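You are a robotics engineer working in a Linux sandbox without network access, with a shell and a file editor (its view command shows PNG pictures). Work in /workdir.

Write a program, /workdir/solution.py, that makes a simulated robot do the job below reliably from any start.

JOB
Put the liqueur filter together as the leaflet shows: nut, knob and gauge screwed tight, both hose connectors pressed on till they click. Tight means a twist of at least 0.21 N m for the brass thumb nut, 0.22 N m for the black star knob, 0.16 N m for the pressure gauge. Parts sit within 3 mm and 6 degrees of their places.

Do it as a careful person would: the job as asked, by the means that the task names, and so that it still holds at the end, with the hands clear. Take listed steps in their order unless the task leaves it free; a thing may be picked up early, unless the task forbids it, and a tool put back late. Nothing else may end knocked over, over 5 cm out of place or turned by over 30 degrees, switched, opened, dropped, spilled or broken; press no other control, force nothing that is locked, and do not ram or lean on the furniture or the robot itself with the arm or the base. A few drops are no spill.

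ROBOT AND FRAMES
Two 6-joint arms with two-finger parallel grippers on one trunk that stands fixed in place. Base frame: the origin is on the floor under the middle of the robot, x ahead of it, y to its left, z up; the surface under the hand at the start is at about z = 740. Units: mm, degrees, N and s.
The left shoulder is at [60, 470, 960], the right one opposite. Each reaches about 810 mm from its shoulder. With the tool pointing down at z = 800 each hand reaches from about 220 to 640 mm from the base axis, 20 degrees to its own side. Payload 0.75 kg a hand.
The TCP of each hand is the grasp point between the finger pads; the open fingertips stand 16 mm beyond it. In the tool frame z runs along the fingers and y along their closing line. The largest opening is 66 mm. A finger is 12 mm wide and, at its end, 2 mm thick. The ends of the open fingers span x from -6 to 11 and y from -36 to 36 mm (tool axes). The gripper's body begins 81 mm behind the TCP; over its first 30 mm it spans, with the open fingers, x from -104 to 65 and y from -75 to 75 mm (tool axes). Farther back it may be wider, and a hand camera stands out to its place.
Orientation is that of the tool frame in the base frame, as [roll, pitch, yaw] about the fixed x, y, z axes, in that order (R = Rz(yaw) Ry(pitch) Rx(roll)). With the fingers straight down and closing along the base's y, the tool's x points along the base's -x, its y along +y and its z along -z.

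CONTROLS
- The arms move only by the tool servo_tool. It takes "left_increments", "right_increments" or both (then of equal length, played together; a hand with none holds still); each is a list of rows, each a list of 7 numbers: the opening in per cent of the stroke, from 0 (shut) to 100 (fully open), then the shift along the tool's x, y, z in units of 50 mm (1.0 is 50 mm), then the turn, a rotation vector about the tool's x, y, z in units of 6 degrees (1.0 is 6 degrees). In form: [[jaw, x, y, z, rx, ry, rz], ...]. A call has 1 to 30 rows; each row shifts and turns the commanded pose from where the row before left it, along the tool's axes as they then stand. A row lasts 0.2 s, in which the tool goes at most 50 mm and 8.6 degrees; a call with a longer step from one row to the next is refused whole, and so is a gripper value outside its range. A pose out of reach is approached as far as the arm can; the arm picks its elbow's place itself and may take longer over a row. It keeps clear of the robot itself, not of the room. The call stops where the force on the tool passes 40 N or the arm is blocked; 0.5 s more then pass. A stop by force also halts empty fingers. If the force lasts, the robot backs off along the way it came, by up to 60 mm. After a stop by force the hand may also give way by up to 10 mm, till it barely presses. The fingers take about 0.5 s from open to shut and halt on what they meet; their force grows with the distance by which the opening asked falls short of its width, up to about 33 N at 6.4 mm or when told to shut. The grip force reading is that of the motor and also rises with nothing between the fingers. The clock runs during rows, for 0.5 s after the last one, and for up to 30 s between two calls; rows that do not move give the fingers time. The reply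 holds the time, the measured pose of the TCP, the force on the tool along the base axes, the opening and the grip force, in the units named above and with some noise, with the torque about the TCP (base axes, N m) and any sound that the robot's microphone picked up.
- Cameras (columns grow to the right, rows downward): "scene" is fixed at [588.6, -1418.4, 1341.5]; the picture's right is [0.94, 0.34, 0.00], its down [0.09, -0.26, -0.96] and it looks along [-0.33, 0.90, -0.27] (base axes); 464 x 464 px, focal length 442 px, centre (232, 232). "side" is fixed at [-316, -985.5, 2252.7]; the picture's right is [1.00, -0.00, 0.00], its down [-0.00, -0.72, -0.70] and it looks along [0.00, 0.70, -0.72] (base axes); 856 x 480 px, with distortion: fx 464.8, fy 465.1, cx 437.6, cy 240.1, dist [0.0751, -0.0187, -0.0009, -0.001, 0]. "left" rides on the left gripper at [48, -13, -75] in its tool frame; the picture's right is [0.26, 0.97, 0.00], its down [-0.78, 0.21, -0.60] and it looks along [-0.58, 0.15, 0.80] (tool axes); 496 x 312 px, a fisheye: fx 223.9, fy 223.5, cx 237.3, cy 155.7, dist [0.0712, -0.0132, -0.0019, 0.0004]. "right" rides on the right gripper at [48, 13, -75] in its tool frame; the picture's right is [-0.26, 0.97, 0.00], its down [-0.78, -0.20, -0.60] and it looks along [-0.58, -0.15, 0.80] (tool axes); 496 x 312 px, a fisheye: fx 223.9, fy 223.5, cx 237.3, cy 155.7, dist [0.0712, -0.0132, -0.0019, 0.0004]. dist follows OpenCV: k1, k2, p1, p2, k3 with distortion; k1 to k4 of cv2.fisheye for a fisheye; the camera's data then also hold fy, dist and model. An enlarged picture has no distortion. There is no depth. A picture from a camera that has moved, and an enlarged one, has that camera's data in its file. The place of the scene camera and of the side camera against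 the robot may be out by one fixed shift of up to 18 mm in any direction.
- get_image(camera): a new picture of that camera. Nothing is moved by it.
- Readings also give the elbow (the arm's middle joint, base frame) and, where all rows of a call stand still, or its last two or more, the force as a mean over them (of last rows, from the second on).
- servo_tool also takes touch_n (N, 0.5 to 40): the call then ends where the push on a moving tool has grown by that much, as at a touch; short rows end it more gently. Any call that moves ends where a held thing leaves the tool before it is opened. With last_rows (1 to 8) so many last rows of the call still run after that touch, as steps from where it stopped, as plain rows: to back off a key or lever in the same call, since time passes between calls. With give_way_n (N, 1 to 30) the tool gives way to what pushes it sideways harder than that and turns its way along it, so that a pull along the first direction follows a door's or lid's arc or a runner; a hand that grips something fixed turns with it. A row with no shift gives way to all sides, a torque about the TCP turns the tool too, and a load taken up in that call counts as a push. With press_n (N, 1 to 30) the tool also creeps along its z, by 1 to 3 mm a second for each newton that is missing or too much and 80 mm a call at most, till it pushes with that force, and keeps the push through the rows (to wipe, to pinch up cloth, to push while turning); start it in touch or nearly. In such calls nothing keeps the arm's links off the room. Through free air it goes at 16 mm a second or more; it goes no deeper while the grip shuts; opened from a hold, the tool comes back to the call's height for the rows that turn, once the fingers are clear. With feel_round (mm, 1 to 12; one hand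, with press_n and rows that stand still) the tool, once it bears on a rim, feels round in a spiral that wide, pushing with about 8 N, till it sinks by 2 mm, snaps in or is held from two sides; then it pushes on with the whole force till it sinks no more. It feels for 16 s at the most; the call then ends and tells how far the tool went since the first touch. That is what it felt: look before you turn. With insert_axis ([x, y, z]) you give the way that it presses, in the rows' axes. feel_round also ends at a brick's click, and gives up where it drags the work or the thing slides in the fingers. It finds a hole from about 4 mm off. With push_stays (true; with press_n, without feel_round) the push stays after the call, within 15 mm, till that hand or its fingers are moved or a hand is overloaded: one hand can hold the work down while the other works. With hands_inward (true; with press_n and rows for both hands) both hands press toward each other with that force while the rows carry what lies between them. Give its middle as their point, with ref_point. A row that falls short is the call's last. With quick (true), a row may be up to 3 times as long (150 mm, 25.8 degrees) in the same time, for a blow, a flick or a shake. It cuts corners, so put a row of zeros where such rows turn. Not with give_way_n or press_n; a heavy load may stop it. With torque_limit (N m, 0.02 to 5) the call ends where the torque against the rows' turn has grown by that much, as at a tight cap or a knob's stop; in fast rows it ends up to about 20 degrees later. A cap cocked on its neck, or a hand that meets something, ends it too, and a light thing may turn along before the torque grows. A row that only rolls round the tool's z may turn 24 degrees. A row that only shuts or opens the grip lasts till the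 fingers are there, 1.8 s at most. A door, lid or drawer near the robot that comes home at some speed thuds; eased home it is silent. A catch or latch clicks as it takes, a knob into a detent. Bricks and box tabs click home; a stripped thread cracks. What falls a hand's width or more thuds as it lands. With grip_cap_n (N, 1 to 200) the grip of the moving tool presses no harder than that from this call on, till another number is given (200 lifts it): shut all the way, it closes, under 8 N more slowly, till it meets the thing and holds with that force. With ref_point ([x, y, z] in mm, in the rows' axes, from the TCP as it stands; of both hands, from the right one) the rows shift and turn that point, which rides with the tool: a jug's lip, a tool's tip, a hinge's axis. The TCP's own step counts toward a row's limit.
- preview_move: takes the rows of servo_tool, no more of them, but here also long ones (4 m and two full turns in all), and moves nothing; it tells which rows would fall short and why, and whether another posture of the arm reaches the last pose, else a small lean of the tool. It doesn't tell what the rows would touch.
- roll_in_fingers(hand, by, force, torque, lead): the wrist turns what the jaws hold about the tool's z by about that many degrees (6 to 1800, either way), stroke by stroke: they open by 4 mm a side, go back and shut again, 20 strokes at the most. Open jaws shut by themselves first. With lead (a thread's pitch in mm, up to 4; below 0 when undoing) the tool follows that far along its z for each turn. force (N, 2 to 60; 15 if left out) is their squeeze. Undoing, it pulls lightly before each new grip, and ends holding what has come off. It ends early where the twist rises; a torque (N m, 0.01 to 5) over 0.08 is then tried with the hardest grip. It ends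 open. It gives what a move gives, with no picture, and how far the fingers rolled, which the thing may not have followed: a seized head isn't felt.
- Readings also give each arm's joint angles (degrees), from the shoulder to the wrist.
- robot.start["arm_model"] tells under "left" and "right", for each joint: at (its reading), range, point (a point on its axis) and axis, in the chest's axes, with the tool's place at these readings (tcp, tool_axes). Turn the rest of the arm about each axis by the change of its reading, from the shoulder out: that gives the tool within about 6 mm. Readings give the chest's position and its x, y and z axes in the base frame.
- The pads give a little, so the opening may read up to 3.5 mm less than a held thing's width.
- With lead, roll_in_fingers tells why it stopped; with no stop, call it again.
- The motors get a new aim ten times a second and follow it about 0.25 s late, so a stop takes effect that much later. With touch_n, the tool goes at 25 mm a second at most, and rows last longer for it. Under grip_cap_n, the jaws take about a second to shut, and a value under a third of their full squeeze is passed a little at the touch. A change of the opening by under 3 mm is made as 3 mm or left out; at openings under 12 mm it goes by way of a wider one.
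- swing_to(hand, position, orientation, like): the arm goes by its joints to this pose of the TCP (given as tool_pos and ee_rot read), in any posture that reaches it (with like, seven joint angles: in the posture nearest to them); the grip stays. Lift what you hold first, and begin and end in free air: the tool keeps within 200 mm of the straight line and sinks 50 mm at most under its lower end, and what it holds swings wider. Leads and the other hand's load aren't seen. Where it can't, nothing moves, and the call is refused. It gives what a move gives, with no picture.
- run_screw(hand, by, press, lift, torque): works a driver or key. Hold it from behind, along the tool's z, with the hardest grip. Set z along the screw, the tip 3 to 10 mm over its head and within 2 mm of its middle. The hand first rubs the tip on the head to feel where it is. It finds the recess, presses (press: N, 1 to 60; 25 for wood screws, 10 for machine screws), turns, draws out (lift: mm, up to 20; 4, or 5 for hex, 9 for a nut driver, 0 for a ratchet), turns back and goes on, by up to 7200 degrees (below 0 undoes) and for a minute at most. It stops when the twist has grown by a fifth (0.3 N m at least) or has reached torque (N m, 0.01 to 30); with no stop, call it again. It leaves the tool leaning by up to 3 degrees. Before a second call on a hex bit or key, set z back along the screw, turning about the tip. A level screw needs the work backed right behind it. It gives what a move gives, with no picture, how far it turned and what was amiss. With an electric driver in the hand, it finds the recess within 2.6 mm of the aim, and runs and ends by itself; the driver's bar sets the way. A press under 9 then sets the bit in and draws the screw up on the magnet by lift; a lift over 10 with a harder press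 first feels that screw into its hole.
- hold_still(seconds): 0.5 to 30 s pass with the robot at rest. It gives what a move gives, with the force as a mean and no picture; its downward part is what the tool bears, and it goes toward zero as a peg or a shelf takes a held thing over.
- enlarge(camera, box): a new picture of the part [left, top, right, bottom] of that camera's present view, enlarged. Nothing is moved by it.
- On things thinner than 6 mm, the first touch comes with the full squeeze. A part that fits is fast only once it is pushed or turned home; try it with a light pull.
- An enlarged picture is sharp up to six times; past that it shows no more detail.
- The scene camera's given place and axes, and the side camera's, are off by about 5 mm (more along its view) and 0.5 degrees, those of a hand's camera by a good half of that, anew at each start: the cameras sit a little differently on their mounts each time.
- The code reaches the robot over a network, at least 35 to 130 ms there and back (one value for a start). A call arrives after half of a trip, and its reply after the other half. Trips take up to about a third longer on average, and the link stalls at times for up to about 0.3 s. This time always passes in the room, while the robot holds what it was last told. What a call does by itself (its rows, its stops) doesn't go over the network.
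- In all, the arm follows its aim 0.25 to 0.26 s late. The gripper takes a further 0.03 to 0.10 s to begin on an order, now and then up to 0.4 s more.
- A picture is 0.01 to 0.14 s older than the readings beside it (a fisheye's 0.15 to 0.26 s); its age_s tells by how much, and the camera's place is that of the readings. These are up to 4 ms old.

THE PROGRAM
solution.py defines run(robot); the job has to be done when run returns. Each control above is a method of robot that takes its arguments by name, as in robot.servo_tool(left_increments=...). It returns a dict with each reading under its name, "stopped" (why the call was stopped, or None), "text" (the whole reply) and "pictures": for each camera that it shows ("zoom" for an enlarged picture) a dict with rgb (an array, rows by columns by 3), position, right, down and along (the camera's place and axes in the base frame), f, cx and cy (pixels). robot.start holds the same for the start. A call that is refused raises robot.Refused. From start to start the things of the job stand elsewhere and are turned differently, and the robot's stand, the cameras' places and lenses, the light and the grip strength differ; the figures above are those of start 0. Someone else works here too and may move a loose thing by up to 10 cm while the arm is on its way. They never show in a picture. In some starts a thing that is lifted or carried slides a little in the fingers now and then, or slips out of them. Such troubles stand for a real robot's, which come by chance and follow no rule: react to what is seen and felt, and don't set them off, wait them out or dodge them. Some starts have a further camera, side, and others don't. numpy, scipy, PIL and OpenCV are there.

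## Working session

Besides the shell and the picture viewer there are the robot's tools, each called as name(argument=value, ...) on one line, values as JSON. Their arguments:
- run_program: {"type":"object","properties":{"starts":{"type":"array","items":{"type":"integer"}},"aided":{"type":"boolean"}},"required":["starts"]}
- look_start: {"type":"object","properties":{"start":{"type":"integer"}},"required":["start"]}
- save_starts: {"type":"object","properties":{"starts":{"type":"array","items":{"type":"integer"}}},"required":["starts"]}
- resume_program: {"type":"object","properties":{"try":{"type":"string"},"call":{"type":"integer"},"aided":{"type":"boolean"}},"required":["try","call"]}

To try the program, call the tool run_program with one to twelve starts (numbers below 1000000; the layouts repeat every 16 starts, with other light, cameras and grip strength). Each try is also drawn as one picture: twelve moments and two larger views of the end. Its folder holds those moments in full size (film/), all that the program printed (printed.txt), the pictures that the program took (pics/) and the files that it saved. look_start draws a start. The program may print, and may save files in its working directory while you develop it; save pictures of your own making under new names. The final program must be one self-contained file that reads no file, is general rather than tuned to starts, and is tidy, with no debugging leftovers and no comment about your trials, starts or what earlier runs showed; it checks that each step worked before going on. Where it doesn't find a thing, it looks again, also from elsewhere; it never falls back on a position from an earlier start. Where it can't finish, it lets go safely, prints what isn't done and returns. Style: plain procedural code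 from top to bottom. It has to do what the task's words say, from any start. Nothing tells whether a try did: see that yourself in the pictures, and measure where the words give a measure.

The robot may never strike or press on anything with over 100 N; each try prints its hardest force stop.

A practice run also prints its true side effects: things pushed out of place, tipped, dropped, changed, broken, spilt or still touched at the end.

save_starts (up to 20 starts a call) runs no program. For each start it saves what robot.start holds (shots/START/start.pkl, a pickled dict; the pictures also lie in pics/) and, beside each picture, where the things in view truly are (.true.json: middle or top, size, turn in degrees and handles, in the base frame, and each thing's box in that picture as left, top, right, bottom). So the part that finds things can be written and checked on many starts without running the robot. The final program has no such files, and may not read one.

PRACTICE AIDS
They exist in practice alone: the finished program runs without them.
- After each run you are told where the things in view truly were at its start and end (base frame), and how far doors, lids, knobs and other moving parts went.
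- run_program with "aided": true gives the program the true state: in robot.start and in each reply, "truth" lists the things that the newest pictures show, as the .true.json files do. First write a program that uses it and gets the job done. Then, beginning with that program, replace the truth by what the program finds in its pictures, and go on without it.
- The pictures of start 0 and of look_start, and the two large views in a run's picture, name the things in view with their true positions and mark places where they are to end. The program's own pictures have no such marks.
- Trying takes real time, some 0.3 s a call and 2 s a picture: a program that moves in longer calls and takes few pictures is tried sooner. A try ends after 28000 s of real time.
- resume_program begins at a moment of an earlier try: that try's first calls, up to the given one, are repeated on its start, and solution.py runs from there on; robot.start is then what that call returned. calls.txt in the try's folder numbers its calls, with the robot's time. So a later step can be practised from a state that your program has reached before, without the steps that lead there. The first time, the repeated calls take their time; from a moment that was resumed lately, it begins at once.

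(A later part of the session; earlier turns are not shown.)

run_program(starts=[1008,1010,1013,1015,1016,1017,1018,1019,1020,1021,1022,1023])

```text
start 1008: the program ran to its end; ended at 1656 s after 1054 calls; force stops 0; side effects: none; picture: runs/042_start1008/film.png
truly, at the start (base frame, mm): filter base middle [442.0, 110.0, 819.0], turned -10.0 degrees; red seal ring middle [324.0, 448.0, 748.0], turned 87.0 degrees; blue spacer disc middle [445.0, 523.0, 745.0], turned 116.0 degrees; brown filter pad middle [481.0, 295.0, 754.0], turned -132.0 degrees; blue spacer disc middle [609.0, 257.0, 752.0], turned -98.0 degrees; yellow filter pad middle [560.0, 365.0, 754.0], turned -90.0 degrees; blue spacer disc middle [502.0, 365.0, 754.0], turned -94.0 degrees; white filter pad middle [432.0, 449.0, 754.0], turned -176.0 degrees; blue spacer disc middle [404.0, 347.0, 754.0], turned 118.0 degrees; clear filter bell middle [553.0, -46.0, 804.0], turned 84.0 degrees; brass thumb nut middle [345.0, -177.0, 752.0], turned -72.0 degrees; black star knob middle [415.0, -275.0, 750.0], turned -96.0 degrees; pressure gauge middle [462.0, -86.0, 765.0], turned -40.0 degrees; red hose connector middle [415.0, -155.0, 760.0], turned 19.0 degrees; blue hose connector middle [558.0, -124.0, 760.0], turned -167.0 degrees; disc board middle [478.0, 365.0, 744.0], turned -90.0 degrees
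truly, at the end (base frame, mm): filter base middle [442.0, 110.0, 819.0], turned -10.0 degrees; red seal ring middle [443.0, 110.0, 770.0], turned -62.0 degrees; blue spacer disc middle [443.0, 110.0, 777.0], turned 49.0 degrees; brown filter pad middle [443.0, 110.0, 787.0], turned 169.0 degrees; blue spacer disc middle [442.0, 110.0, 797.0], turned -108.0 degrees; yellow filter pad middle [442.0, 110.0, 807.0], turned -145.0 degrees; blue spacer disc middle [442.0, 110.0, 837.0], turned -118.0 degrees; white filter pad middle [443.0, 110.0, 827.0], turned 128.0 degrees; blue spacer disc middle [443.0, 110.0, 817.0], turned 76.0 degrees; clear filter bell middle [443.0, 111.0, 829.0], turned 112.0 degrees; brass thumb nut middle [442.0, 110.0, 848.0], turned 152.0 degrees; black star knob middle [442.0, 110.0, 895.0], turned 155.0 degrees; pressure gauge middle [513.0, 131.0, 782.0], turned -90.0 degrees; red hose connector middle [373.0, 94.0, 789.0], turned -86.0 degrees; blue hose connector middle [503.0, 72.0, 789.0], turned -94.0 degrees; disc board middle [478.0, 365.0, 744.0], turned -90.0 degrees

start 1010: the program ran to its end; ended at 1570 s after 1041 calls; force stops 0; side effects: none; picture: runs/042_start1010/film.png
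truly, at the start (base frame, mm): filter base middle [404.0, 88.0, 819.0], turned -77.0 degrees; red seal ring middle [396.0, 365.0, 753.0], turned -90.0 degrees; blue spacer disc middle [512.0, 540.0, 745.0], turned -38.0 degrees; brown filter pad middle [485.0, 241.0, 753.0], turned 53.0 degrees; blue spacer disc middle [562.0, 266.0, 754.0], turned -90.0 degrees; yellow filter pad middle [569.0, 362.0, 754.0], turned -45.0 degrees; blue spacer disc middle [478.0, 365.0, 754.0], turned -90.0 degrees; white filter pad middle [419.0, 512.0, 745.0], turned 92.0 degrees; blue spacer disc middle [346.0, 240.0, 751.0], turned -121.0 degrees; clear filter bell middle [560.0, -94.0, 804.0], turned -91.0 degrees; brass thumb nut middle [343.0, -61.0, 752.0], turned -144.0 degrees; black star knob middle [487.0, -199.0, 759.0], turned 31.0 degrees; pressure gauge middle [431.0, -117.0, 765.0], turned -18.0 degrees; red hose connector middle [470.0, -64.0, 760.0], turned -80.0 degrees; blue hose connector middle [380.0, -121.0, 760.0], turned 175.0 degrees; disc board middle [478.0, 365.0, 744.0], turned -90.0 degrees
truly, at the end (base frame, mm): filter base middle [404.0, 88.0, 819.0], turned -77.0 degrees; red seal ring middle [403.0, 88.0, 770.0], turned -93.0 degrees; blue spacer disc middle [405.0, 87.0, 797.0], turned -95.0 degrees; brown filter pad middle [404.0, 88.0, 787.0], turned -109.0 degrees; blue spacer disc middle [404.0, 87.0, 817.0], turned -144.0 degrees; yellow filter pad middle [404.0, 88.0, 807.0], turned -139.0 degrees; blue spacer disc middle [404.0, 88.0, 777.0], turned -109.0 degrees; white filter pad middle [404.0, 89.0, 827.0], turned -80.0 degrees; blue spacer disc middle [404.0, 88.0, 837.0], turned 171.0 degrees; clear filter bell middle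 [405.0, 88.0, 829.0], turned -46.0 degrees; brass thumb nut middle [404.0, 88.0, 848.0], turned 12.0 degrees; black star knob middle [404.0, 88.0, 895.0], turned -16.0 degrees; pressure gauge middle [450.0, 30.0, 782.0], turned 32.0 degrees; red hose connector middle [362.0, 146.0, 789.0], turned -150.0 degrees; blue hose connector middle [391.0, 17.0, 789.0], turned 159.0 degrees; disc board middle [478.0, 365.0, 744.0], turned -90.0 degrees

start 1013: the program ran to its end; ended at 1884 s after 1228 calls; force stops 0; side effects: none; picture: runs/042_start1013/film.png
truly, at the start (base frame, mm): filter base middle [400.0, -147.0, 819.0], turned -137.0 degrees; red seal ring middle [279.0, 217.0, 749.0], turned -113.0 degrees; blue spacer disc middle [547.0, 254.0, 750.0], turned -128.0 degrees; brown filter pad middle [428.0, 35.0, 754.0], turned -90.0 degrees; blue spacer disc middle [510.0, 35.0, 754.0], turned -90.0 degrees; yellow filter pad middle [510.0, 115.0, 754.0], turned -90.0 degrees; blue spacer disc middle [421.0, 159.0, 754.0], turned -141.0 degrees; white filter pad middle [400.0, 274.0, 745.0], turned -163.0 degrees; blue spacer disc middle [360.0, 23.0, 754.0], turned 115.0 degrees; clear filter bell middle [459.0, -315.0, 804.0], turned 84.0 degrees; brass thumb nut middle [398.0, -290.0, 755.0], turned -161.0 degrees; black star knob middle [428.0, -450.0, 759.0], turned -60.0 degrees; pressure gauge middle [493.0, -409.0, 765.0], turned -100.0 degrees; red hose connector middle [256.0, -317.0, 750.0], turned -15.0 degrees; blue hose connector middle [554.0, -274.0, 751.0], turned 61.0 degrees; disc board middle [428.0, 115.0, 744.0], turned -90.0 degrees
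truly, at the end (base frame, mm): filter base middle [400.0, -148.0, 819.0], turned -138.0 degrees; red seal ring middle [400.0, -148.0, 770.0], turned -16.0 degrees; blue spacer disc middle [400.0, -147.0, 777.0], turned 84.0 degrees; brown filter pad middle [399.0, -148.0, 787.0], turned -167.0 degrees; blue spacer disc middle [399.0, -148.0, 837.0], turned -57.0 degrees; yellow filter pad middle [400.0, -147.0, 807.0], turned -178.0 degrees; blue spacer disc middle [401.0, -147.0, 797.0], turned -144.0 degrees; white filter pad middle [399.0, -147.0, 827.0], turned -98.0 degrees; blue spacer disc middle [400.0, -148.0, 817.0], turned 106.0 degrees; clear filter bell middle [400.0, -147.0, 829.0], turned 45.0 degrees; brass thumb nut middle [400.0, -148.0, 848.0], turned -133.0 degrees; black star knob middle [400.0, -148.0, 895.0], turned -102.0 degrees; pressure gauge middle [373.0, -216.0, 782.0], turned 56.0 degrees; red hose connector middle [430.0, -82.0, 789.0], turned 54.0 degrees; blue hose connector middle [333.0, -172.0, 790.0], turned -26.0 degrees; fittings board middle [426.0, -374.0, 749.0], turned -95.0 degrees

start 1015: the program ran to its end; ended at 1573 s after 1006 calls; force stops 0; side effects: none; picture: runs/042_start1015/film.png
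truly, at the start (base frame, mm): filter base middle [374.0, 16.0, 819.0], turned 63.0 degrees; red seal ring middle [368.0, 318.0, 753.0], turned 92.0 degrees; blue spacer disc middle [450.0, 445.0, 745.0], turned 85.0 degrees; brown filter pad middle [492.0, 241.0, 754.0], turned -63.0 degrees; blue spacer disc middle [575.0, 137.0, 752.0], turned -38.0 degrees; yellow filter pad middle [562.0, 291.0, 754.0], turned -75.0 degrees; blue spacer disc middle [343.0, 415.0, 745.0], turned -116.0 degrees; white filter pad middle [566.0, 374.0, 754.0], turned -107.0 degrees; blue spacer disc middle [401.0, 226.0, 754.0], turned -73.0 degrees; clear filter bell middle [575.0, -187.0, 804.0], turned -84.0 degrees; brass thumb nut middle [348.0, -299.0, 753.0], turned 105.0 degrees; black star knob middle [451.0, -354.0, 750.0], turned 154.0 degrees; pressure gauge middle [490.0, -259.0, 765.0], turned 110.0 degrees; red hose connector middle [386.0, -159.0, 760.0], turned -66.0 degrees; blue hose connector middle [432.0, -134.0, 753.0], turned -178.0 degrees; disc board middle [478.0, 265.0, 744.0], turned -90.0 degrees
truly, at the end (base frame, mm): filter base middle [374.0, 17.0, 819.0], turned 63.0 degrees; red seal ring middle [373.0, 16.0, 770.0], turned 154.0 degrees; blue spacer disc middle [373.0, 17.0, 777.0], turned -73.0 degrees; brown filter pad middle [374.0, 16.0, 787.0], turned -162.0 degrees; blue spacer disc middle [373.0, 17.0, 837.0], turned 4.0 degrees; yellow filter pad middle [374.0, 16.0, 807.0], turned -127.0 degrees; blue spacer disc middle [374.0, 17.0, 797.0], turned -77.0 degrees; white filter pad middle [373.0, 16.0, 827.0], turned 88.0 degrees; blue spacer disc middle [373.0, 16.0, 817.0], turned -75.0 degrees; clear filter bell middle [374.0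, 17.0, 829.0], turned -46.0 degrees; brass thumb nut middle [374.0, 17.0, 848.0], turned -110.0 degrees; black star knob middle [374.0, 17.0, 895.0], turned -146.0 degrees; pressure gauge middle [375.0, 90.0, 782.0], turned -160.0 degrees; red hose connector middle [368.0, -55.0, 789.0], turned -12.0 degrees; blue hose connector middle [427.0, 63.0, 789.0], turned 50.0 degrees; disc board middle [478.0, 265.0, 744.0], turned -90.0 degrees

start 1016: the program ran to its end; ended at 1670 s after 1038 calls; force stops 0; side effects: none; picture: runs/042_start1016/film.png
truly, at the start (base frame, mm): filter base middle [403.0, -87.0, 819.0], turned 124.0 degrees; red seal ring middle [368.0, 173.0, 753.0], turned 24.0 degrees; blue spacer disc middle [568.0, 268.0, 754.0], turned 13.0 degrees; brown filter pad middle [443.0, 70.0, 754.0], turned -145.0 degrees; blue spacer disc middle [556.0, 51.0, 754.0], turned -94.0 degrees; yellow filter pad middle [498.0, 204.0, 754.0], turned -89.0 degrees; blue spacer disc middle [348.0, 295.0, 751.0], turned 28.0 degrees; white filter pad middle [426.0, 297.0, 751.0], turned -10.0 degrees; blue spacer disc middle [347.0, 78.0, 752.0], turned 32.0 degrees; clear filter bell middle [586.0, -331.0, 804.0], turned -2.0 degrees; brass thumb nut middle [458.0, -250.0, 755.0], turned -47.0 degrees; black star knob middle [447.0, -456.0, 750.0], turned 69.0 degrees; pressure gauge middle [385.0, -313.0, 765.0], turned -156.0 degrees; red hose connector middle [358.0, -397.0, 760.0], turned 52.0 degrees; blue hose connector middle [450.0, -341.0, 760.0], turned -159.0 degrees; disc board middle [478.0, 165.0, 744.0], turned -90.0 degrees
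truly, at the end (base frame, mm): filter base middle [402.0, -87.0, 819.0], turned 124.0 degrees; red seal ring middle [402.0, -87.0, 770.0], turned 169.0 degrees; blue spacer disc middle [403.0, -87.0, 797.0], turned -80.0 degrees; brown filter pad middle [402.0, -87.0, 787.0], turned -176.0 degrees; blue spacer disc middle [403.0, -87.0, 777.0], turned -180.0 degrees; yellow filter pad middle [402.0, -87.0, 807.0], turned -175.0 degrees; blue spacer disc middle [402.0, -86.0, 817.0], turned 163.0 degrees; white filter pad middle [402.0, -87.0, 827.0], turned 179.0 degrees; blue spacer disc middle [403.0, -86.0, 837.0], turned 77.0 degrees; clear filter bell middle [403.0, -87.0, 829.0], turned 6.0 degrees; brass thumb nut middle [402.0, -87.0, 848.0], turned 8.0 degrees; black star knob middle [402.0, -87.0, 895.0], turned 123.0 degrees; pressure gauge middle [339.0, -50.0, 782.0], turned -49.0 degrees; red hose connector middle [462.0, -126.0, 789.0], turned -67.0 degrees; blue hose connector middle [389.0, -16.0, 789.0], turned 159.0 degrees; fittings board middle [478.0, -325.0, 749.0], turned -90.0 degrees

start 1017: the program ran to its end; ended at 1563 s after 1073 calls; force stops 0; side effects: none; picture: runs/042_start1017/film.png
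truly, at the start (base frame, mm): filter base middle [418.0, 73.0, 819.0], turned -93.0 degrees; red seal ring middle [346.0, 315.0, 753.0], turned -90.0 degrees; blue spacer disc middle [419.0, 391.0, 754.0], turned 92.0 degrees; brown filter pad middle [432.0, 212.0, 754.0], turned 127.0 degrees; blue spacer disc middle [555.0, 228.0, 753.0], turned -3.0 degrees; yellow filter pad middle [495.0, 336.0, 754.0], turned -5.0 degrees; blue spacer disc middle [428.0, 315.0, 754.0], turned -90.0 degrees; white filter pad middle [392.0, 512.0, 745.0], turned 89.0 degrees; blue spacer disc middle [312.0, 235.0, 754.0], turned 125.0 degrees; clear filter bell middle [481.0, -94.0, 804.0], turned -152.0 degrees; brass thumb nut middle [325.0, -107.0, 755.0], turned 169.0 degrees; black star knob middle [439.0, -349.0, 750.0], turned -161.0 degrees; pressure gauge middle [536.0, -204.0, 765.0], turned -157.0 degrees; red hose connector middle [406.0, -80.0, 753.0], turned 50.0 degrees; blue hose connector middle [324.0, -173.0, 760.0], turned 89.0 degrees; disc board middle [428.0, 315.0, 744.0], turned -90.0 degrees
truly, at the end (base frame, mm): filter base middle [418.0, 73.0, 819.0], turned -93.0 degrees; red seal ring middle [418.0, 74.0, 770.0], turned -63.0 degrees; blue spacer disc middle [418.0, 73.0, 797.0], turned -44.0 degrees; brown filter pad middle [418.0, 72.0, 787.0], turned 6.0 degrees; blue spacer disc middle [419.0, 74.0, 817.0], turned -168.0 degrees; yellow filter pad middle [418.0, 73.0, 807.0], turned -37.0 degrees; blue spacer disc middle [418.0, 74.0, 777.0], turned -129.0 degrees; white filter pad middle [419.0, 73.0, 827.0], turned -93.0 degrees; blue spacer disc middle [418.0, 73.0, 837.0], turned 16.0 degrees; clear filter bell middle [419.0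, 74.0, 829.0], turned -111.0 degrees; brass thumb nut middle [418.0, 73.0, 848.0], turned -154.0 degrees; black star knob middle [418.0, 73.0, 895.0], turned -67.0 degrees; pressure gauge middle [446.0, 5.0, 782.0], turned -45.0 degrees; red hose connector middle [394.0, 140.0, 789.0], turned 158.0 degrees; blue hose connector middle [387.0, 9.0, 789.0], turned 175.0 degrees; disc board middle [428.0, 315.0, 744.0], turned -90.0 degrees

start 1018: the program ran to its end; ended at 1509 s after 952 calls; force stops 0; side effects: none; picture: runs/042_start1018/film.png
truly, at the start (base frame, mm): filter base middle [471.0, 82.0, 819.0], turned 179.0 degrees; red seal ring middle [371.0, 317.0, 753.0], turned -115.0 degrees; blue spacer disc middle [538.0, 377.0, 754.0], turned 175.0 degrees; brown filter pad middle [462.0, 227.0, 754.0], turned -151.0 degrees; blue spacer disc middle [600.0, 189.0, 753.0], turned -93.0 degrees; yellow filter pad middle [576.0, 313.0, 754.0], turned -91.0 degrees; blue spacer disc middle [494.0, 314.0, 754.0], turned -91.0 degrees; white filter pad middle [513.0, 468.0, 745.0], turned 54.0 degrees; blue spacer disc middle [376.0, 216.0, 754.0], turned -90.0 degrees; clear filter bell middle [520.0, -123.0, 804.0], turned 1.0 degrees; brass thumb nut middle [443.0, -151.0, 755.0], turned 20.0 degrees; black star knob middle [440.0, -311.0, 750.0], turned -58.0 degrees; pressure gauge middle [600.0, -106.0, 765.0], turned -19.0 degrees; red hose connector middle [461.0, -203.0, 760.0], turned 137.0 degrees; blue hose connector middle [309.0, -186.0, 751.0], turned -3.0 degrees; fittings board middle [478.0, -175.0, 749.0], turned -90.0 degrees
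truly, at the end (base frame, mm): filter base middle [471.0, 82.0, 819.0], turned 178.0 degrees; red seal ring middle [471.0, 83.0, 770.0], turned -173.0 degrees; blue spacer disc middle [471.0, 82.0, 777.0], turned 64.0 degrees; brown filter pad middle [471.0, 83.0, 787.0], turned -105.0 degrees; blue spacer disc middle [471.0, 82.0, 797.0], turned 20.0 degrees; yellow filter pad middle [471.0, 82.0, 807.0], turned 142.0 degrees; blue spacer disc middle [472.0, 82.0, 817.0], turned -147.0 degrees; white filter pad middle [472.0, 82.0, 827.0], turned -128.0 degrees; blue spacer disc middle [470.0, 83.0, 837.0], turned 11.0 degrees; clear filter bell middle [470.0, 82.0, 829.0], turned 45.0 degrees; brass thumb nut middle [471.0, 82.0, 848.0], turned 138.0 degrees; black star knob middle [471.0, 82.0, 895.0], turned 21.0 degrees; pressure gauge middle [404.0, 52.0, 782.0], turned -22.0 degrees; red hose connector middle [538.0, 108.0, 789.0], turned 5.0 degrees; blue hose connector middle [405.0, 113.0, 789.0], turned 59.0 degrees; disc board middle [494.0, 314.0, 744.0], turned -91.0 degrees

start 1019: the program ran to its end; ended at 2070 s after 1203 calls; force stops 0; side effects: none; picture: runs/042_start1019/film.png
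truly, at the start (base frame, mm): filter base middle [456.0, -15.0, 819.0], turned 174.0 degrees; red seal ring middle [388.0, 260.0, 753.0], turned 158.0 degrees; blue spacer disc middle [490.0, 388.0, 753.0], turned -140.0 degrees; brown filter pad middle [478.0, 185.0, 754.0], turned -90.0 degrees; blue spacer disc middle [596.0, 176.0, 754.0], turned -35.0 degrees; yellow filter pad middle [560.0, 265.0, 754.0], turned -90.0 degrees; blue spacer disc middle [483.0, 302.0, 754.0], turned -74.0 degrees; white filter pad middle [396.0, 345.0, 754.0], turned -90.0 degrees; blue spacer disc middle [371.0, 170.0, 754.0], turned 126.0 degrees; clear filter bell middle [588.0, -53.0, 769.0], turned 153.0 degrees; brass thumb nut middle [494.0, -171.0, 755.0], turned -81.0 degrees; black star knob middle [452.0, -290.0, 759.0], turned -134.0 degrees; pressure gauge middle [545.0, -281.0, 765.0], turned -135.0 degrees; red hose connector middle [425.0, -160.0, 760.0], turned -135.0 degrees; blue hose connector middle [369.0, -149.0, 760.0], turned -35.0 degrees; fittings board middle [478.0, -225.0, 749.0], turned -90.0 degrees
truly, at the end (base frame, mm): filter base middle [456.0, -15.0, 819.0], turned 174.0 degrees; red seal ring middle [455.0, -16.0, 770.0], turned -56.0 degrees; blue spacer disc middle [455.0, -15.0, 777.0], turned 107.0 degrees; brown filter pad middle [455.0, -16.0, 787.0], turned -36.0 degrees; blue spacer disc middle [455.0, -16.0, 797.0], turned -50.0 degrees; yellow filter pad middle [455.0, -15.0, 807.0], turned -164.0 degrees; blue spacer disc middle [455.0, -16.0, 837.0], turned -36.0 degrees; white filter pad middle [455.0, -16.0, 827.0], turned -67.0 degrees; blue spacer disc middle [456.0, -15.0, 817.0], turned 170.0 degrees; clear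 filter bell middle [456.0, -15.0, 829.0], turned 62.0 degrees; brass thumb nut middle [456.0, -15.0, 848.0], turned -134.0 degrees; black star knob middle [456.0, -15.0, 895.0], turned -117.0 degrees; pressure gauge middle [386.0, -40.0, 782.0], turned -75.0 degrees; red hose connector middle [524.0, 5.0, 789.0], turned -73.0 degrees; blue hose connector middle [393.0, 20.0, 789.0], turned 153.0 degrees; disc board middle [478.0, 265.0, 744.0], turned -90.0 degrees

start 1020: the program ran to its end; ended at 1490 s after 974 calls; force stops 0; side effects: none; picture: runs/042_start1020/film.png
truly, at the start (base frame, mm): filter base middle [416.0, -46.0, 819.0], turned 157.0 degrees; red seal ring middle [346.0, 215.0, 753.0], turned -90.0 degrees; blue spacer disc middle [483.0, 343.0, 752.0], turned -104.0 degrees; brown filter pad middle [428.0, 135.0, 754.0], turned -90.0 degrees; blue spacer disc middle [543.0, 126.0, 754.0], turned -92.0 degrees; yellow filter pad middle [289.0, 373.0, 745.0], turned 131.0 degrees; blue spacer disc middle [428.0, 215.0, 754.0], turned -90.0 degrees; white filter pad middle [415.0, 338.0, 753.0], turned -114.0 degrees; blue spacer disc middle [349.0, 123.0, 754.0], turned 96.0 degrees; clear filter bell middle [514.0, -266.0, 804.0], turned -23.0 degrees; brass thumb nut middle [300.0, -250.0, 752.0], turned -88.0 degrees; black star knob middle [402.0, -440.0, 750.0], turned -110.0 degrees; pressure gauge middle [437.0, -256.0, 765.0], turned 93.0 degrees; red hose connector middle [423.0, -311.0, 760.0], turned -139.0 degrees; blue hose connector middle [445.0, -164.0, 751.0], turned 91.0 degrees; disc board middle [428.0, 215.0, 744.0], turned -90.0 degrees
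truly, at the end (base frame, mm): filter base middle [416.0, -46.0, 819.0], turned 157.0 degrees; red seal ring middle [415.0, -47.0, 770.0], turned 84.0 degrees; blue spacer disc middle [416.0, -47.0, 777.0], turned 131.0 degrees; brown filter pad middle [415.0, -46.0, 787.0], turned -66.0 degrees; blue spacer disc middle [415.0, -46.0, 837.0], turned -112.0 degrees; yellow filter pad middle [415.0, -47.0, 807.0], turned -14.0 degrees; blue spacer disc middle [415.0, -46.0, 797.0], turned 127.0 degrees; white filter pad middle [415.0, -46.0, 827.0], turned 102.0 degrees; blue spacer disc middle [416.0, -47.0, 817.0], turned 72.0 degrees; clear filter bell middle [416.0, -46.0, 829.0], turned 55.0 degrees; brass thumb nut middle [416.0, -46.0, 848.0], turned 6.0 degrees; black star knob middle [416.0, -46.0, 895.0], turned -99.0 degrees; pressure gauge middle [342.0, -50.0, 782.0], turned 115.0 degrees; red hose connector middle [487.0, -47.0, 789.0], turned -48.0 degrees; blue hose connector middle [366.0, 6.0, 789.0], turned -152.0 degrees; fittings board middle [432.0, -274.0, 749.0], turned -93.0 degrees

start 1021: the program ran to its end; ended at 1579 s after 1114 calls; force stops 0; side effects: none; picture: runs/042_start1021/film.png
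truly, at the start (base frame, mm): filter base middle [376.0, 6.0, 819.0], turned 155.0 degrees; red seal ring middle [310.0, 272.0, 753.0], turned -151.0 degrees; blue spacer disc middle [420.0, 441.0, 745.0], turned -112.0 degrees; brown filter pad middle [466.0, 159.0, 754.0], turned 64.0 degrees; blue spacer disc middle [544.0, 157.0, 754.0], turned -111.0 degrees; yellow filter pad middle [321.0, 385.0, 754.0], turned 135.0 degrees; blue spacer disc middle [430.0, 269.0, 754.0], turned -91.0 degrees; white filter pad middle [427.0, 329.0, 754.0], turned -83.0 degrees; blue spacer disc middle [350.0, 147.0, 753.0], turned 164.0 degrees; clear filter bell middle [444.0, -162.0, 804.0], turned 86.0 degrees; brass thumb nut middle [298.0, -236.0, 753.0], turned -21.0 degrees; black star knob middle [447.0, -378.0, 750.0], turned 94.0 degrees; pressure gauge middle [465.0, -241.0, 765.0], turned -26.0 degrees; red hose connector middle [406.0, -221.0, 760.0], turned 114.0 degrees; blue hose connector middle [376.0, -171.0, 760.0], turned 132.0 degrees; fittings board middle [428.0, -225.0, 749.0], turned -90.0 degrees
truly, at the end (base frame, mm): filter base middle [375.0, 6.0, 819.0], turned 155.0 degrees; red seal ring middle [375.0, 7.0, 770.0], turned 123.0 degrees; blue spacer disc middle [375.0, 7.0, 817.0], turned -58.0 degrees; brown filter pad middle [375.0, 7.0, 787.0], turned 21.0 degrees; blue spacer disc middle [376.0, 7.0, 797.0], turned -115.0 degrees; yellow filter pad middle [376.0, 7.0, 807.0], turned 105.0 degrees; blue spacer disc middle [375.0, 6.0, 837.0], turned 97.0 degrees; white filter pad middle [376.0, 6.0, 827.0], turned -159.0 degrees; blue spacer disc middle [376.0, 6.0, 777.0], turned -143.0 degrees; clear filter bell middle [375.0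, 6.0, 829.0], turned 123.0 degrees; brass thumb nut middle [375.0, 6.0, 848.0], turned -112.0 degrees; black star knob middle [375.0, 6.0, 895.0], turned 149.0 degrees; pressure gauge middle [302.0, 5.0, 782.0], turned 26.0 degrees; red hose connector middle [447.0, 4.0, 789.0], turned -66.0 degrees; blue hose connector middle [327.0, 60.0, 789.0], turned 171.0 degrees; disc board middle [430.0, 269.0, 744.0], turned -91.0 degrees

start 1022: the program ran to its end; ended at 1722 s after 1138 calls; force stops 0; side effects: none; picture: runs/042_start1022/film.png
truly, at the start (base frame, mm): filter base middle [419.0, 34.0, 819.0], turned 167.0 degrees; red seal ring middle [396.0, 265.0, 753.0], turned -90.0 degrees; blue spacer disc middle [404.0, 342.0, 754.0], turned 130.0 degrees; brown filter pad middle [459.0, 160.0, 754.0], turned -90.0 degrees; blue spacer disc middle [587.0, 174.0, 754.0], turned 59.0 degrees; yellow filter pad middle [319.0, 380.0, 745.0], turned -180.0 degrees; blue spacer disc middle [496.0, 301.0, 754.0], turned 150.0 degrees; white filter pad middle [583.0, 441.0, 745.0], turned 38.0 degrees; blue spacer disc middle [375.0, 160.0, 754.0], turned -8.0 degrees; clear filter bell middle [624.0, -88.0, 768.0], turned 150.0 degrees; brass thumb nut middle [368.0, -229.0, 755.0], turned 92.0 degrees; black star knob middle [453.0, -292.0, 759.0], turned 136.0 degrees; pressure gauge middle [509.0, -178.0, 765.0], turned 13.0 degrees; red hose connector middle [422.0, -141.0, 760.0], turned 25.0 degrees; blue hose connector middle [374.0, -328.0, 750.0], turned -75.0 degrees; fittings board middle [478.0, -225.0, 749.0], turned -90.0 degrees
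truly, at the end (base frame, mm): filter base middle [419.0, 34.0, 819.0], turned 167.0 degrees; red seal ring middle [419.0, 34.0, 770.0], turned -49.0 degrees; blue spacer disc middle [418.0, 33.0, 817.0], turned 119.0 degrees; brown filter pad middle [418.0, 34.0, 787.0], turned -33.0 degrees; blue spacer disc middle [419.0, 34.0, 797.0], turned -10.0 degrees; yellow filter pad middle [419.0, 33.0, 807.0], turned -25.0 degrees; blue spacer disc middle [419.0, 34.0, 777.0], turned 23.0 degrees; white filter pad middle [418.0, 33.0, 827.0], turned 90.0 degrees; blue spacer disc middle [419.0, 33.0, 837.0], turned -47.0 degrees; clear filter bell middle [419.0, 34.0, 829.0], turned 130.0 degrees; brass thumb nut middle [419.0, 34.0, 848.0], turned 158.0 degrees; black star knob middle [419.0, 34.0, 895.0], turned 100.0 degrees; pressure gauge middle [347.0, 17.0, 782.0], turned 28.0 degrees; red hose connector middle [489.0, 46.0, 789.0], turned -77.0 degrees; blue hose connector middle [361.0, 76.0, 789.0], turned -109.0 degrees; disc board middle [478.0, 265.0, 744.0], turned -90.0 degrees

start 1023: the program ran to its end; ended at 1589 s after 976 calls; force stops 0; side effects: none; picture: runs/042_start1023/film.png
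truly, at the start (base frame, mm): filter base middle [348.0, -27.0, 819.0], turned 177.0 degrees; red seal ring middle [278.0, 222.0, 749.0], turned -96.0 degrees; blue spacer disc middle [411.0, 313.0, 754.0], turned 125.0 degrees; brown filter pad middle [430.0, 154.0, 754.0], turned -11.0 degrees; blue spacer disc middle [540.0, 101.0, 754.0], turned 17.0 degrees; yellow filter pad middle [510.0, 215.0, 754.0], turned -90.0 degrees; blue spacer disc middle [428.0, 215.0, 754.0], turned -90.0 degrees; white filter pad middle [542.0, 276.0, 754.0], turned -3.0 degrees; blue spacer disc middle [346.0, 135.0, 754.0], turned -90.0 degrees; clear filter bell middle [518.0, -191.0, 804.0], turned -71.0 degrees; brass thumb nut middle [381.0, -220.0, 755.0], turned 114.0 degrees; black star knob middle [483.0, -416.0, 750.0], turned -89.0 degrees; pressure gauge middle [313.0, -250.0, 765.0], turned -7.0 degrees; red hose connector middle [329.0, -172.0, 751.0], turned 103.0 degrees; blue hose connector middle [307.0, -305.0, 760.0], turned 19.0 degrees; fittings board middle [428.0, -275.0, 749.0], turned -90.0 degrees
truly, at the end (base frame, mm): filter base middle [343.0, -33.0, 819.0], turned -179.0 degrees; red seal ring middle [343.0, -33.0, 770.0], turned -29.0 degrees; blue spacer disc middle [343.0, -33.0, 817.0], turned 142.0 degrees; brown filter pad middle [343.0, -33.0, 787.0], turned 39.0 degrees; blue spacer disc middle [343.0, -32.0, 797.0], turned -27.0 degrees; yellow filter pad middle [343.0, -32.0, 807.0], turned -170.0 degrees; blue spacer disc middle [343.0, -33.0, 777.0], turned -90.0 degrees; white filter pad middle [344.0, -33.0, 827.0], turned 60.0 degrees; blue spacer disc middle [343.0, -33.0, 837.0], turned -73.0 degrees; clear filter bell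 middle [344.0, -33.0, 829.0], turned 167.0 degrees; brass thumb nut middle [343.0, -33.0, 848.0], turned 5.0 degrees; black star knob middle [343.0, -33.0, 895.0], turned -31.0 degrees; pressure gauge middle [278.0, -66.0, 782.0], turned -43.0 degrees; red hose connector middle [409.0, -3.0, 789.0], turned 33.0 degrees; blue hose connector middle [277.0, -6.0, 789.0], turned 17.0 degrees; fittings board middle [428.0, -275.0, 749.0], turned -90.0 degrees
```

```bash
cd /workdir; ls runs/042_start1008 runs/042_start1008/film; for d in runs/042_*; do echo "$d printed: [$(cat $d/printed.txt | head -c 400)]"; done; head -c 1500 runs/042_start1008/calls.txt; echo; tail -n 5 runs/042_start1008/calls.txt | cut -c1-400
```

```text
runs/042_start1008:
calls.txt
film
film.png
pics
printed.txt
solution.py

runs/042_start1008/film:
00_0s.png
01_38s.png
02_98s.png
03_176s.png
04_277s.png
05_384s.png
06_589s.png
07_811s.png
08_999s.png
09_1169s.png
10_1437s.png
11_1656s.png
runs/042_start1008 printed: []
runs/042_start1010 printed: []
runs/042_start1013 printed: []
runs/042_start1015 printed: []
runs/042_start1016 printed: []
runs/042_start1017 printed: []
runs/042_start1018 printed: []
runs/042_start1019 printed: []
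runs/042_start1020 printed: []
runs/042_start1021 printed: []
runs/042_start1022 printed: []
runs/042_start1023 printed: []
1 3.7 s servo_tool
2 6.3 s servo_tool
3 6.4 s get_image
4 13.4 s servo_tool
5 14.4 s servo_tool
6 14.5 s get_image
7 14.8 s enlarge
8 14.9 s enlarge
9 18.4 s servo_tool
10 18.4 s get_image
11 18.8 s enlarge
12 20.9 s servo_tool
13 21.0 s get_image
14 21.3 s enlarge
15 26.2 s servo_tool
16 26.2 s get_image
17 26.6 s enlarge
18 26.7 s enlarge
19 31.4 s servo_tool
20 31.5 s get_image
21 31.8 s enlarge
22 34.6 s servo_tool
23 34.7 s get_image
24 35.0 s enlarge
25 38.5 s servo_tool
26 38.6 s get_image
27 38.9 s enlarge
28 39.0 s enlarge
29 41.8 s servo_tool
30 41.9 s get_image
31 42.1 s enlarge
32 47.7 s servo_tool
33 53.5 s servo_tool
34 53.6 s get_image
35 54.0 s enlarge
36 54.1 s enlarge
37 57.4 s servo_tool
38 57.5 s get_image
39 61.2 s servo_tool
40 61.2 s get_image
41 61.7 s enlarge
42 65.3 s servo_tool
43 65.5 s get_image
44 65.7 s enlarge
45 65.8 s enlarge
46 68.9 s servo_tool
47 69.0 s get_image
48 69.4 s enlarge
49 71.8 s servo_tool
50 71.9 s get_image
51 72.3 s enlarge
52 74.5 s servo_tool
53 74.6 s get_image
54 75.1 s enlarge
55 75.2 s enlarge
56 78.6 s servo_tool
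57 78.9 s get_image
58 79.1 s enlarge
59 83.9 s servo_tool
60 84.0 s enlarge
61 84.1 s enlarge
62 86.2 s servo_tool
63 86.3 s enlarge
64 86.4 s enlarge
65 88.2 s servo_tool
66 88.3 s enlarge
67 88.4 s enlarge
68 90.2 s servo_tool
69 90.3 s enlarge
70 90.4 s enlarge
71 92.5 s servo_tool
72 92.6 s enlarge
73 92.7 s enlarge
74 94.1 s servo_tool
75 97.5 s servo_tool
76 97.6 s enlarge
77 97.7 s enlarge
78 99.8 s s
1050 1647.0 s enlarge
1051 1647.2 s enlarge
1052 1650.0 s servo_tool
1053 1652.0 s servo_tool
1054 1656.0 s servo_tool
```

View /workdir/runs/042_start1023/film.png

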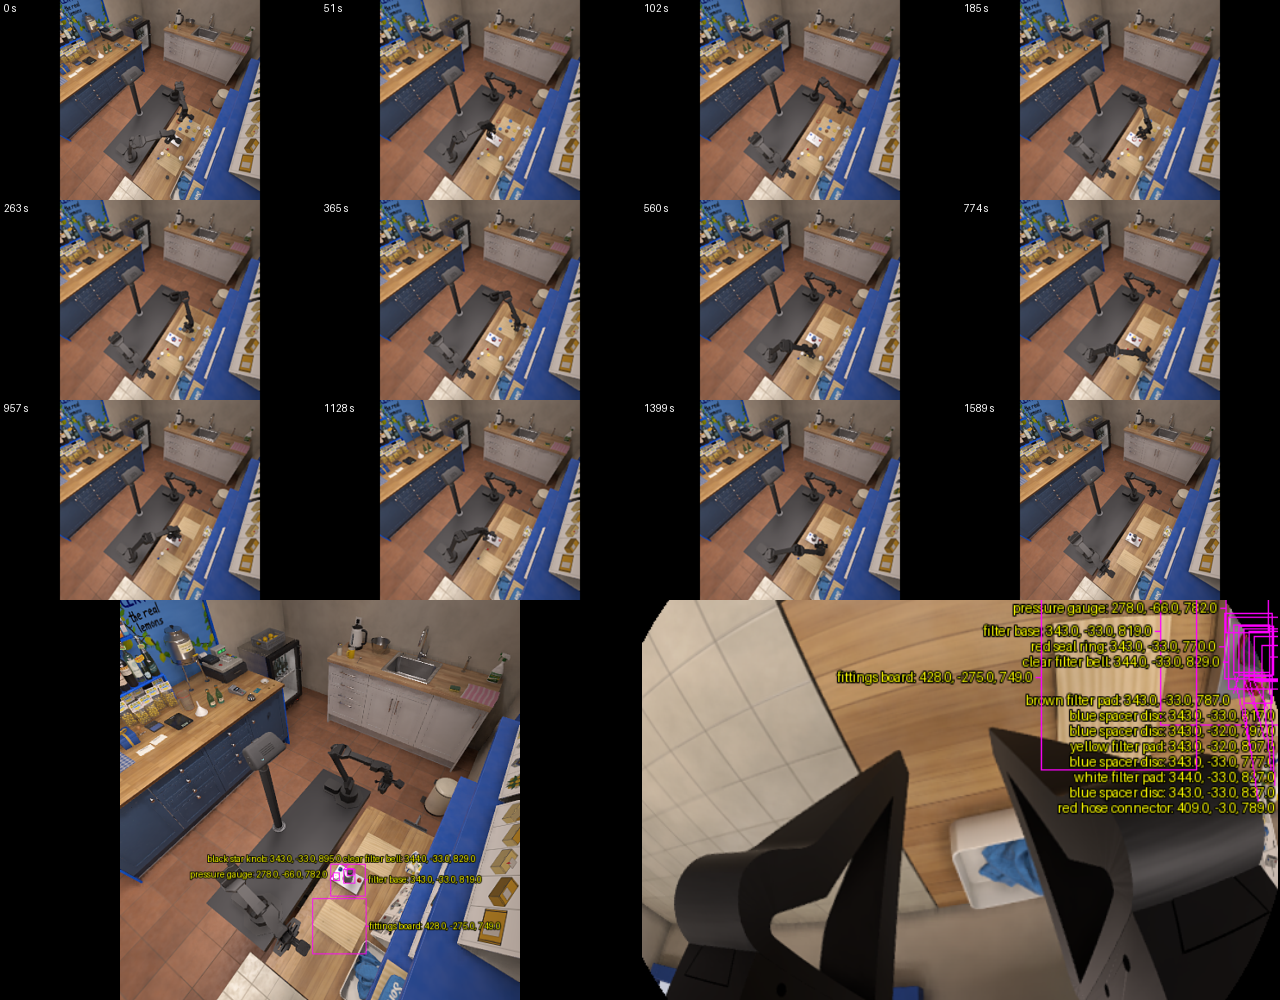

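```bash
cd /workdir && cat dev/src/s8_carry.py; ls runs/042_start1013/pics | wc -l; ls runs/042_start1013/pics | head -20; awk '{print $4}' runs/042_start1013/calls.txt | sort | uniq -c
```

```text
# ---------------------------------------------------------------- taking and bringing a part

def body(part, T=None):
    return carry(part.T if T is None else T, surface(part.kind.bulk))


def move_base(T):
    S.base = base_pose(*T[:2, 3], bearing(T[:, 0]))
    for part in S.parts:
        if part.fitted:
            part.T = S.base @ upright(part.at)


def rise(arm, by, pace=25.0):
    """Straight up, or as far up as the arm gets."""
    here = tool(arm)
    for share in (1, 0.75, 0.5, 0.25):
        if slack(joints_for(arm, shifted(here, share * by * UP))) > -2:
            return glide(arm, shifted(here, share * by * UP), pace)


def leave(arm):
    """Takes the open hand away by the freest way: back along the fingers, upward, or up and towards the shoulder."""
    here, room = tool(arm), surroundings()
    ways = (-here[:3, 2], UP, unit(2 * UP + unit(arm.shoulder - here[:3, 3])))
    paths = [shifted(here, np.outer(np.linspace(10, LOOK, 8), way)) for way in ways]
    paths = [path[slack(joints_for(arm, path)) > -2] for path in paths]
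    paths = [path for path in paths if len(path)]
    if paths:
        glide(arm, max(paths, key=lambda path: min(clearance(arm, room, path, arm.width, arm.width).min(), 4) + len(path) / 2)[-1], 20)


def lift_clear(arm, by):
    """Lifts the held part, right off the rod if it is on it."""
    local = carry(inverse(S.base), (tool(arm) @ arm.G)[:3, 3])
    rise(arm, max(by, ROD_TOP + 14 - local[2]) if length(local[:2]) < 30 else by, 15)


def look_round(part, near):
    """Looks for a part round about a place, from two sides. Tells whether it is there."""
    marks, pics = np.array([[near[0] + dx, near[1] + dy, TABLE] for dx in (-100, 0, 100) for dy in (-100, 0, 100)]), []
    for _ in range(2):
        arm = look_down_on(marks, 230, S.arms, [pic.T[:3, 3] for pic in pics])
        if arm:
            pics.append(closeup(arm, marks, 25))
    cover_known(pics)
    return bool(pics) and adopt(part, search(pics, part, near))


def find_again(part, near):
    """Looks for a part where it was last seen, then all over the table, then closely at whatever is most like it."""
    part.T, part.near = None, near
    if near is None or not look_round(part, near):
        pics = overlook()
        cover_known(pics)
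        found = search(pics, part, seeds=6)
        if not (adopt(part, found) or any(look_round(part, middle_of(part, seen.T)) for seen in found[:3])):
            raise Trouble("it was not found")


def look_closely(arm, part):
    """The part's pose as the hand sees it from close by, if it is still there."""
    def worth(seen):
        return seen.merit * seen.score

    def sharpened(starts):
        doubt = (0.5, 0.5, 3, 3, 3, 1.5)
        starts = [best_rest([pic], part, starts).T, *starts, *shifted(starts, -2 * UP)]
        seen = max((fit_part([pic], part, T, (*wide, 1.5, 1, 0.7), doubt) for T in starts for wide in ((), (4, 3, 2))), key=worth)
        seen = max((fit_part([pic], part, seen.T @ upright(along * UP), (1.5, 1, 0.7), doubt) for along in (0, 3, -3)), key=worth)
        return polish([pic], part, seen, doubt)

    pic = closeup(arm, body(part), 14)
    cover_known([pic], part)
    level = levelled(part, part.T[None])
    known = level if angle(part.T[:3, 2], level[0, :3, 2]) < (7 if part.kind is BELL else 4) else rested(part, part.T[None])
    seen = sharpened(shifted(known, np.outer((0, 1), middle_of(part) - middle_of(part, known[0]))))
    others = [rested(part, end_for_end(part, known) @ upright(np.outer((0, 5, -5), UP)))] if abs(part.T[2, 2]) < 0.5 else []
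    if seen.score < 0.6:
        others.append(poses_at([pic], part, middle_of(part), part.kind.bulk[-1][1] / 2))
    for starts in others:
        rival = sharpened(starts) if len(starts) else seen
        seen = rival if worth(rival) > 1.3 * worth(seen) else seen
    by_shape = seen.edges > (0.65 if part.kind.two_sided else 0.45) and part.kind is not DISC
    return seen.T if by_shape or seen.merit > 0.18 or seen.merit > 0.1 and seen.score > 0.36 else None


def holding(grip):
    return max(grip.width - 5.5, 1.2) < grip.arm.width < grip.width + 4.5


def look_in_hand(arm):
    """Measures how the held part sits between the fingers."""
    part = arm.held
    pic = closeup(arm, body(part, tool(arm) @ arm.G), 10)
    pic.T, centre = eye(arm), np.array([2.0, 0, 12])
    starts = [shifted(turned(arm.G, about_y(tip), centre), [x, 0, z]) for tip, x, z in
              ((0, 0, 0), (0, 3, 0), (0, -3, 0), (0, 0, 4), (10, 0, 0), (-10, 0, 0), (22, 0, 0), (-22, 0, 0))]
    best, doubt = None, (4, 5, 4, 3, 2, 2) if part.kind is RING else (1, 5, 1, 3, 1, 1.5)
    for G in starts:
        seen = fit_part([pic], part, G, (3, 2, 1.5, 1, 0.7), doubt)
        if best is None or seen.merit > best.merit * 1.05:
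            best = seen
    best = polish([pic], part, best, doubt)
    if best.merit > 0.1:
        arm.G = best.T
    return best.merit > 0.1


def let_go(arm, up):
    arm.held = None
    set_jaw(arm, arm.width + 1.5 + LET_GO)
    rise(arm, up)


def nearest_turn(T, G, like, step=1.0):
    """The tool pose that holds a part at T and is most like a given one."""
    poses = around(T, G, np.arange(0, 360, step))
    return poses[(poses[:, :3, :3] * like[:3, :3]).sum((1, 2)).argmax()]


def close_in(part, grip, way):
    """Brings the open fingers round a part, looking twice on the way. Tells whether it still was where it had been."""
    arm, goal, before = grip.arm, way.T, part.T
    take_turn(arm)
    arm.jaw = way.opening
    travel(arm, backed(goal, LOOK), rest=3)
    for back in (18, 0):
        now = look_closely(arm, part)
        if now is None or length(middle_of(part, now) - middle_of(part, before)) > 9 or angle(now[:3, 2], before[:3, 2]) > 9:
            glide(arm, backed(goal, LOOK))
            part.T = now
            if now is None:
                find_again(part, middle_of(part, before))
            return False
        part.T = now
        goal = shifted(nearest_turn(now, grip.G, goal, 60 if part.kind is KNOB else 1), -1.3 * (part.kind in (RING, DISC)) * now[:3, 2])
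        if slack(joints_for(arm, goal)) < -2:
            part.shunned.append((arm.name, grip.lean))
            leave(arm)
            return False
        glide(arm, backed(goal, back), 25 if back else 7, rest=3)
    settle(arm, goal, 1.0, high=1.2)
    return True


def take(part):
    """Picks a part up. Gives the plan for carrying it."""
    for _ in range(7):
        if part.T is None:
            find_again(part, part.near)
        plan = plan_carry(part)
        grip, arm = plan.grip, plan.grip.arm
        if not close_in(part, grip, plan.ways[0]):
            continue
        set_jaw(arm, 0, 4)
        if holding(grip):
            arm.held, arm.clamp, arm.G = part, arm.width, inverse(tool(arm)) @ part.T
            arm.G[1, 3] = grip.G[1, 3]
            glide(arm, shifted(tool(arm), 12 * UP), 6, free=False)
            lift_clear(arm, 43)
            look_in_hand(arm)
            return plan
        set_jaw(arm, plan.ways[0].opening)
        leave(arm)
        part.shunned.append((arm.name, grip.lean))
    raise Trouble("it could not be picked up")


def viewpoint_near(arm, T):
    """A pose like T from which the base shows past the fingers and what they hold."""
    view = photo(arm)
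    if arm.held:
        cover_part([view], arm.held, view.tool @ arm.G)
    shifts = np.vstack([circle(far, up, 1 + far / 8) for far in range(0, 200, 28) for up in (0, 30)])
    poses, room = shifted(T, shifts), surroundings(arm.held)
    marks = carry(S.base, [[x, y, PLATE] for x in (-88, -60, 0, 60, 88) for y in (-55, -28, 55)])
    cost = 12 * np.maximum(0.75 - clear_view(arm, poses, marks, view), 0) + length(shifts) / 70 + strain(joints_for(arm, poses))
    cost += 20 * (clearance(arm, room, poses, arm.width, arm.width) < 10)
    if arm.held:
        cost += 20 * (load_clearance(room, arm.held.kind, poses @ arm.G) < 8)
    return poses[cost.argmin()]


def sight_base(arm):
    """The base's pose as the hand sees it from where it is, if it is still there."""
    pic = closeup(arm, carry(S.base, [[x, y, PLATE] for x in (-90, 90) for y in (-58, 58)]))
    for part in S.parts:
        if part.T is not None or part is arm.held:
            cover_part([pic], part, tool(arm) @ arm.G if part is arm.held else part.T)
    shape, doubt = base_shape(True, S.stack, S.bell_on), (0.3, 0.3, 1.5, 4, 4, 1.0)
    seen = fit([pic], shape, S.base, (5, 3, 2, 1.5, 1, 0.7), doubt)
    if seen.score < 0.45:
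        starts = [S.base @ pose(about_z(way), shift) for way in (-4, 0, 4) for shift in circle(9, 0, 6)]
        rival = max((fit([pic], shape, T, (7, 5, 3, 2, 1.5, 1, 0.7), doubt) for T in starts), key=lambda rival: rival.score)
        seen = rival if rival.score > max(0.42, seen.score + 0.1) else seen
    if seen.score < 0.3 or seen.count < 25:
        return None
    move_base(seen.T)
    return seen.T


def lower(arm, goal, touch, pace=4.0):
    """Goes down to a pose till something is felt. Tells how far short of it the hand stays."""
    for _ in range(3):
        before = tool(arm)[2, 3]
        stopped = glide(arm, goal, pace, free=False, touch_n=touch)
        if not stopped or before - tool(arm)[2, 3] < 1.0:
            break
    return tool(arm)[2, 3] - goal[2, 3]


def put_down(arm, stop=None):
    """Puts the held part down: as planned if that can be done, else wherever there is room."""
    part, room = arm.held, surroundings(arm.held)
    grip = Bag(arm=arm, width=arm.clamp + 1.5)
    for stop in [stop] * (stop is not None) + [part.T] + sum(stops_for(part, room), []):
        way = way_to_put(shifted(stop, 3 * UP), 40, grip, arm.G, room, 1.5)
        if way:
            travel(arm, shifted(way.T, 40 * UP))
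            glide(arm, shifted(way.T, 5 * UP), 12)
            settle(arm, shifted(way.T, 5 * UP), 1.5)
            lower(arm, shifted(way.T, -5 * UP), 7, 2)
            part.T = stop
            return let_go(arm, 45)
    raise Trouble("no way was found to put it down")


def hover(arm, grip):
    """Brings the held part over its place. Gives the tool's pose for each height of the part there, and the drop."""
    part = arm.held
    way = way_to_fit(part, grip, arm.G, surroundings(part), 1.5)
    if way is None:
        return None
    x, y, z = part.place
    over = shifted(way.T, (part.hover - z - way.drop) * UP)
    travel(arm, viewpoint_near(arm, over), rest=3)
    base = sight_base(arm)
    if base is None:
        raise Trouble("the base is gone")
    travel(arm, over)
    look_in_hand(arm)
    level = nearest_turn(base @ upright([x, y, 0]), arm.G, way.T)
    return Bag(at=lambda height: shifted(level, height * base[:3, 2]), drop=way.drop, base=base)


def height(arm, site):
    """How high the held part is over the base's underside."""
    return carry(inverse(site.base), (tool(arm) @ arm.G)[:3, 3])[2]


def astray(arm, site, mouth=0.0):
    """How far the held part's hole, at that height in the part, is beside the line of its pin."""
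    return length(carry(inverse(site.base) @ tool(arm) @ arm.G, mouth * UP)[:2] - arm.held.place[:2])


def line_up(arm, site, z, mouth=0.0, within=0.7):
    """Comes down to a height with the held part's hole on the line of its pin.

    A shoulder that turns back sticks for a while and throws the hand off, so the last steps only go down."""
    point = carry(arm.G, mouth * UP)
    for _ in range(2):
        if height(arm, site) > z + 13 or astray(arm, site, mouth) > 4 or gap(tool(arm), site.at(z))[1] > 1.8:
            glide(arm, site.at(z + 8), 10)
    steer(arm, point, carry(site.at(z), point), 2.0, tries=2)
    for _ in range(5):
        if height(arm, site) > z + 1.2 and arm.force[2] < 10:
            creep(arm, -np.clip(height(arm, site) - z, 3, 6) * UP)
    steer(arm, point, carry(site.at(z), point), within)
472
000_left.json
000_left.png
000_right.json
000_right.png
000_scene.json
000_scene.png
000_side.json
000_side.png
003_left.json
003_left.png
007_left.json
007_left.png
008_zoom.json
008_zoom.png
009_zoom.json
009_zoom.png
011_left.json
011_left.png
012_zoom.json
012_zoom.png
    178 enlarge
     54 get_image
    996 servo_tool
```

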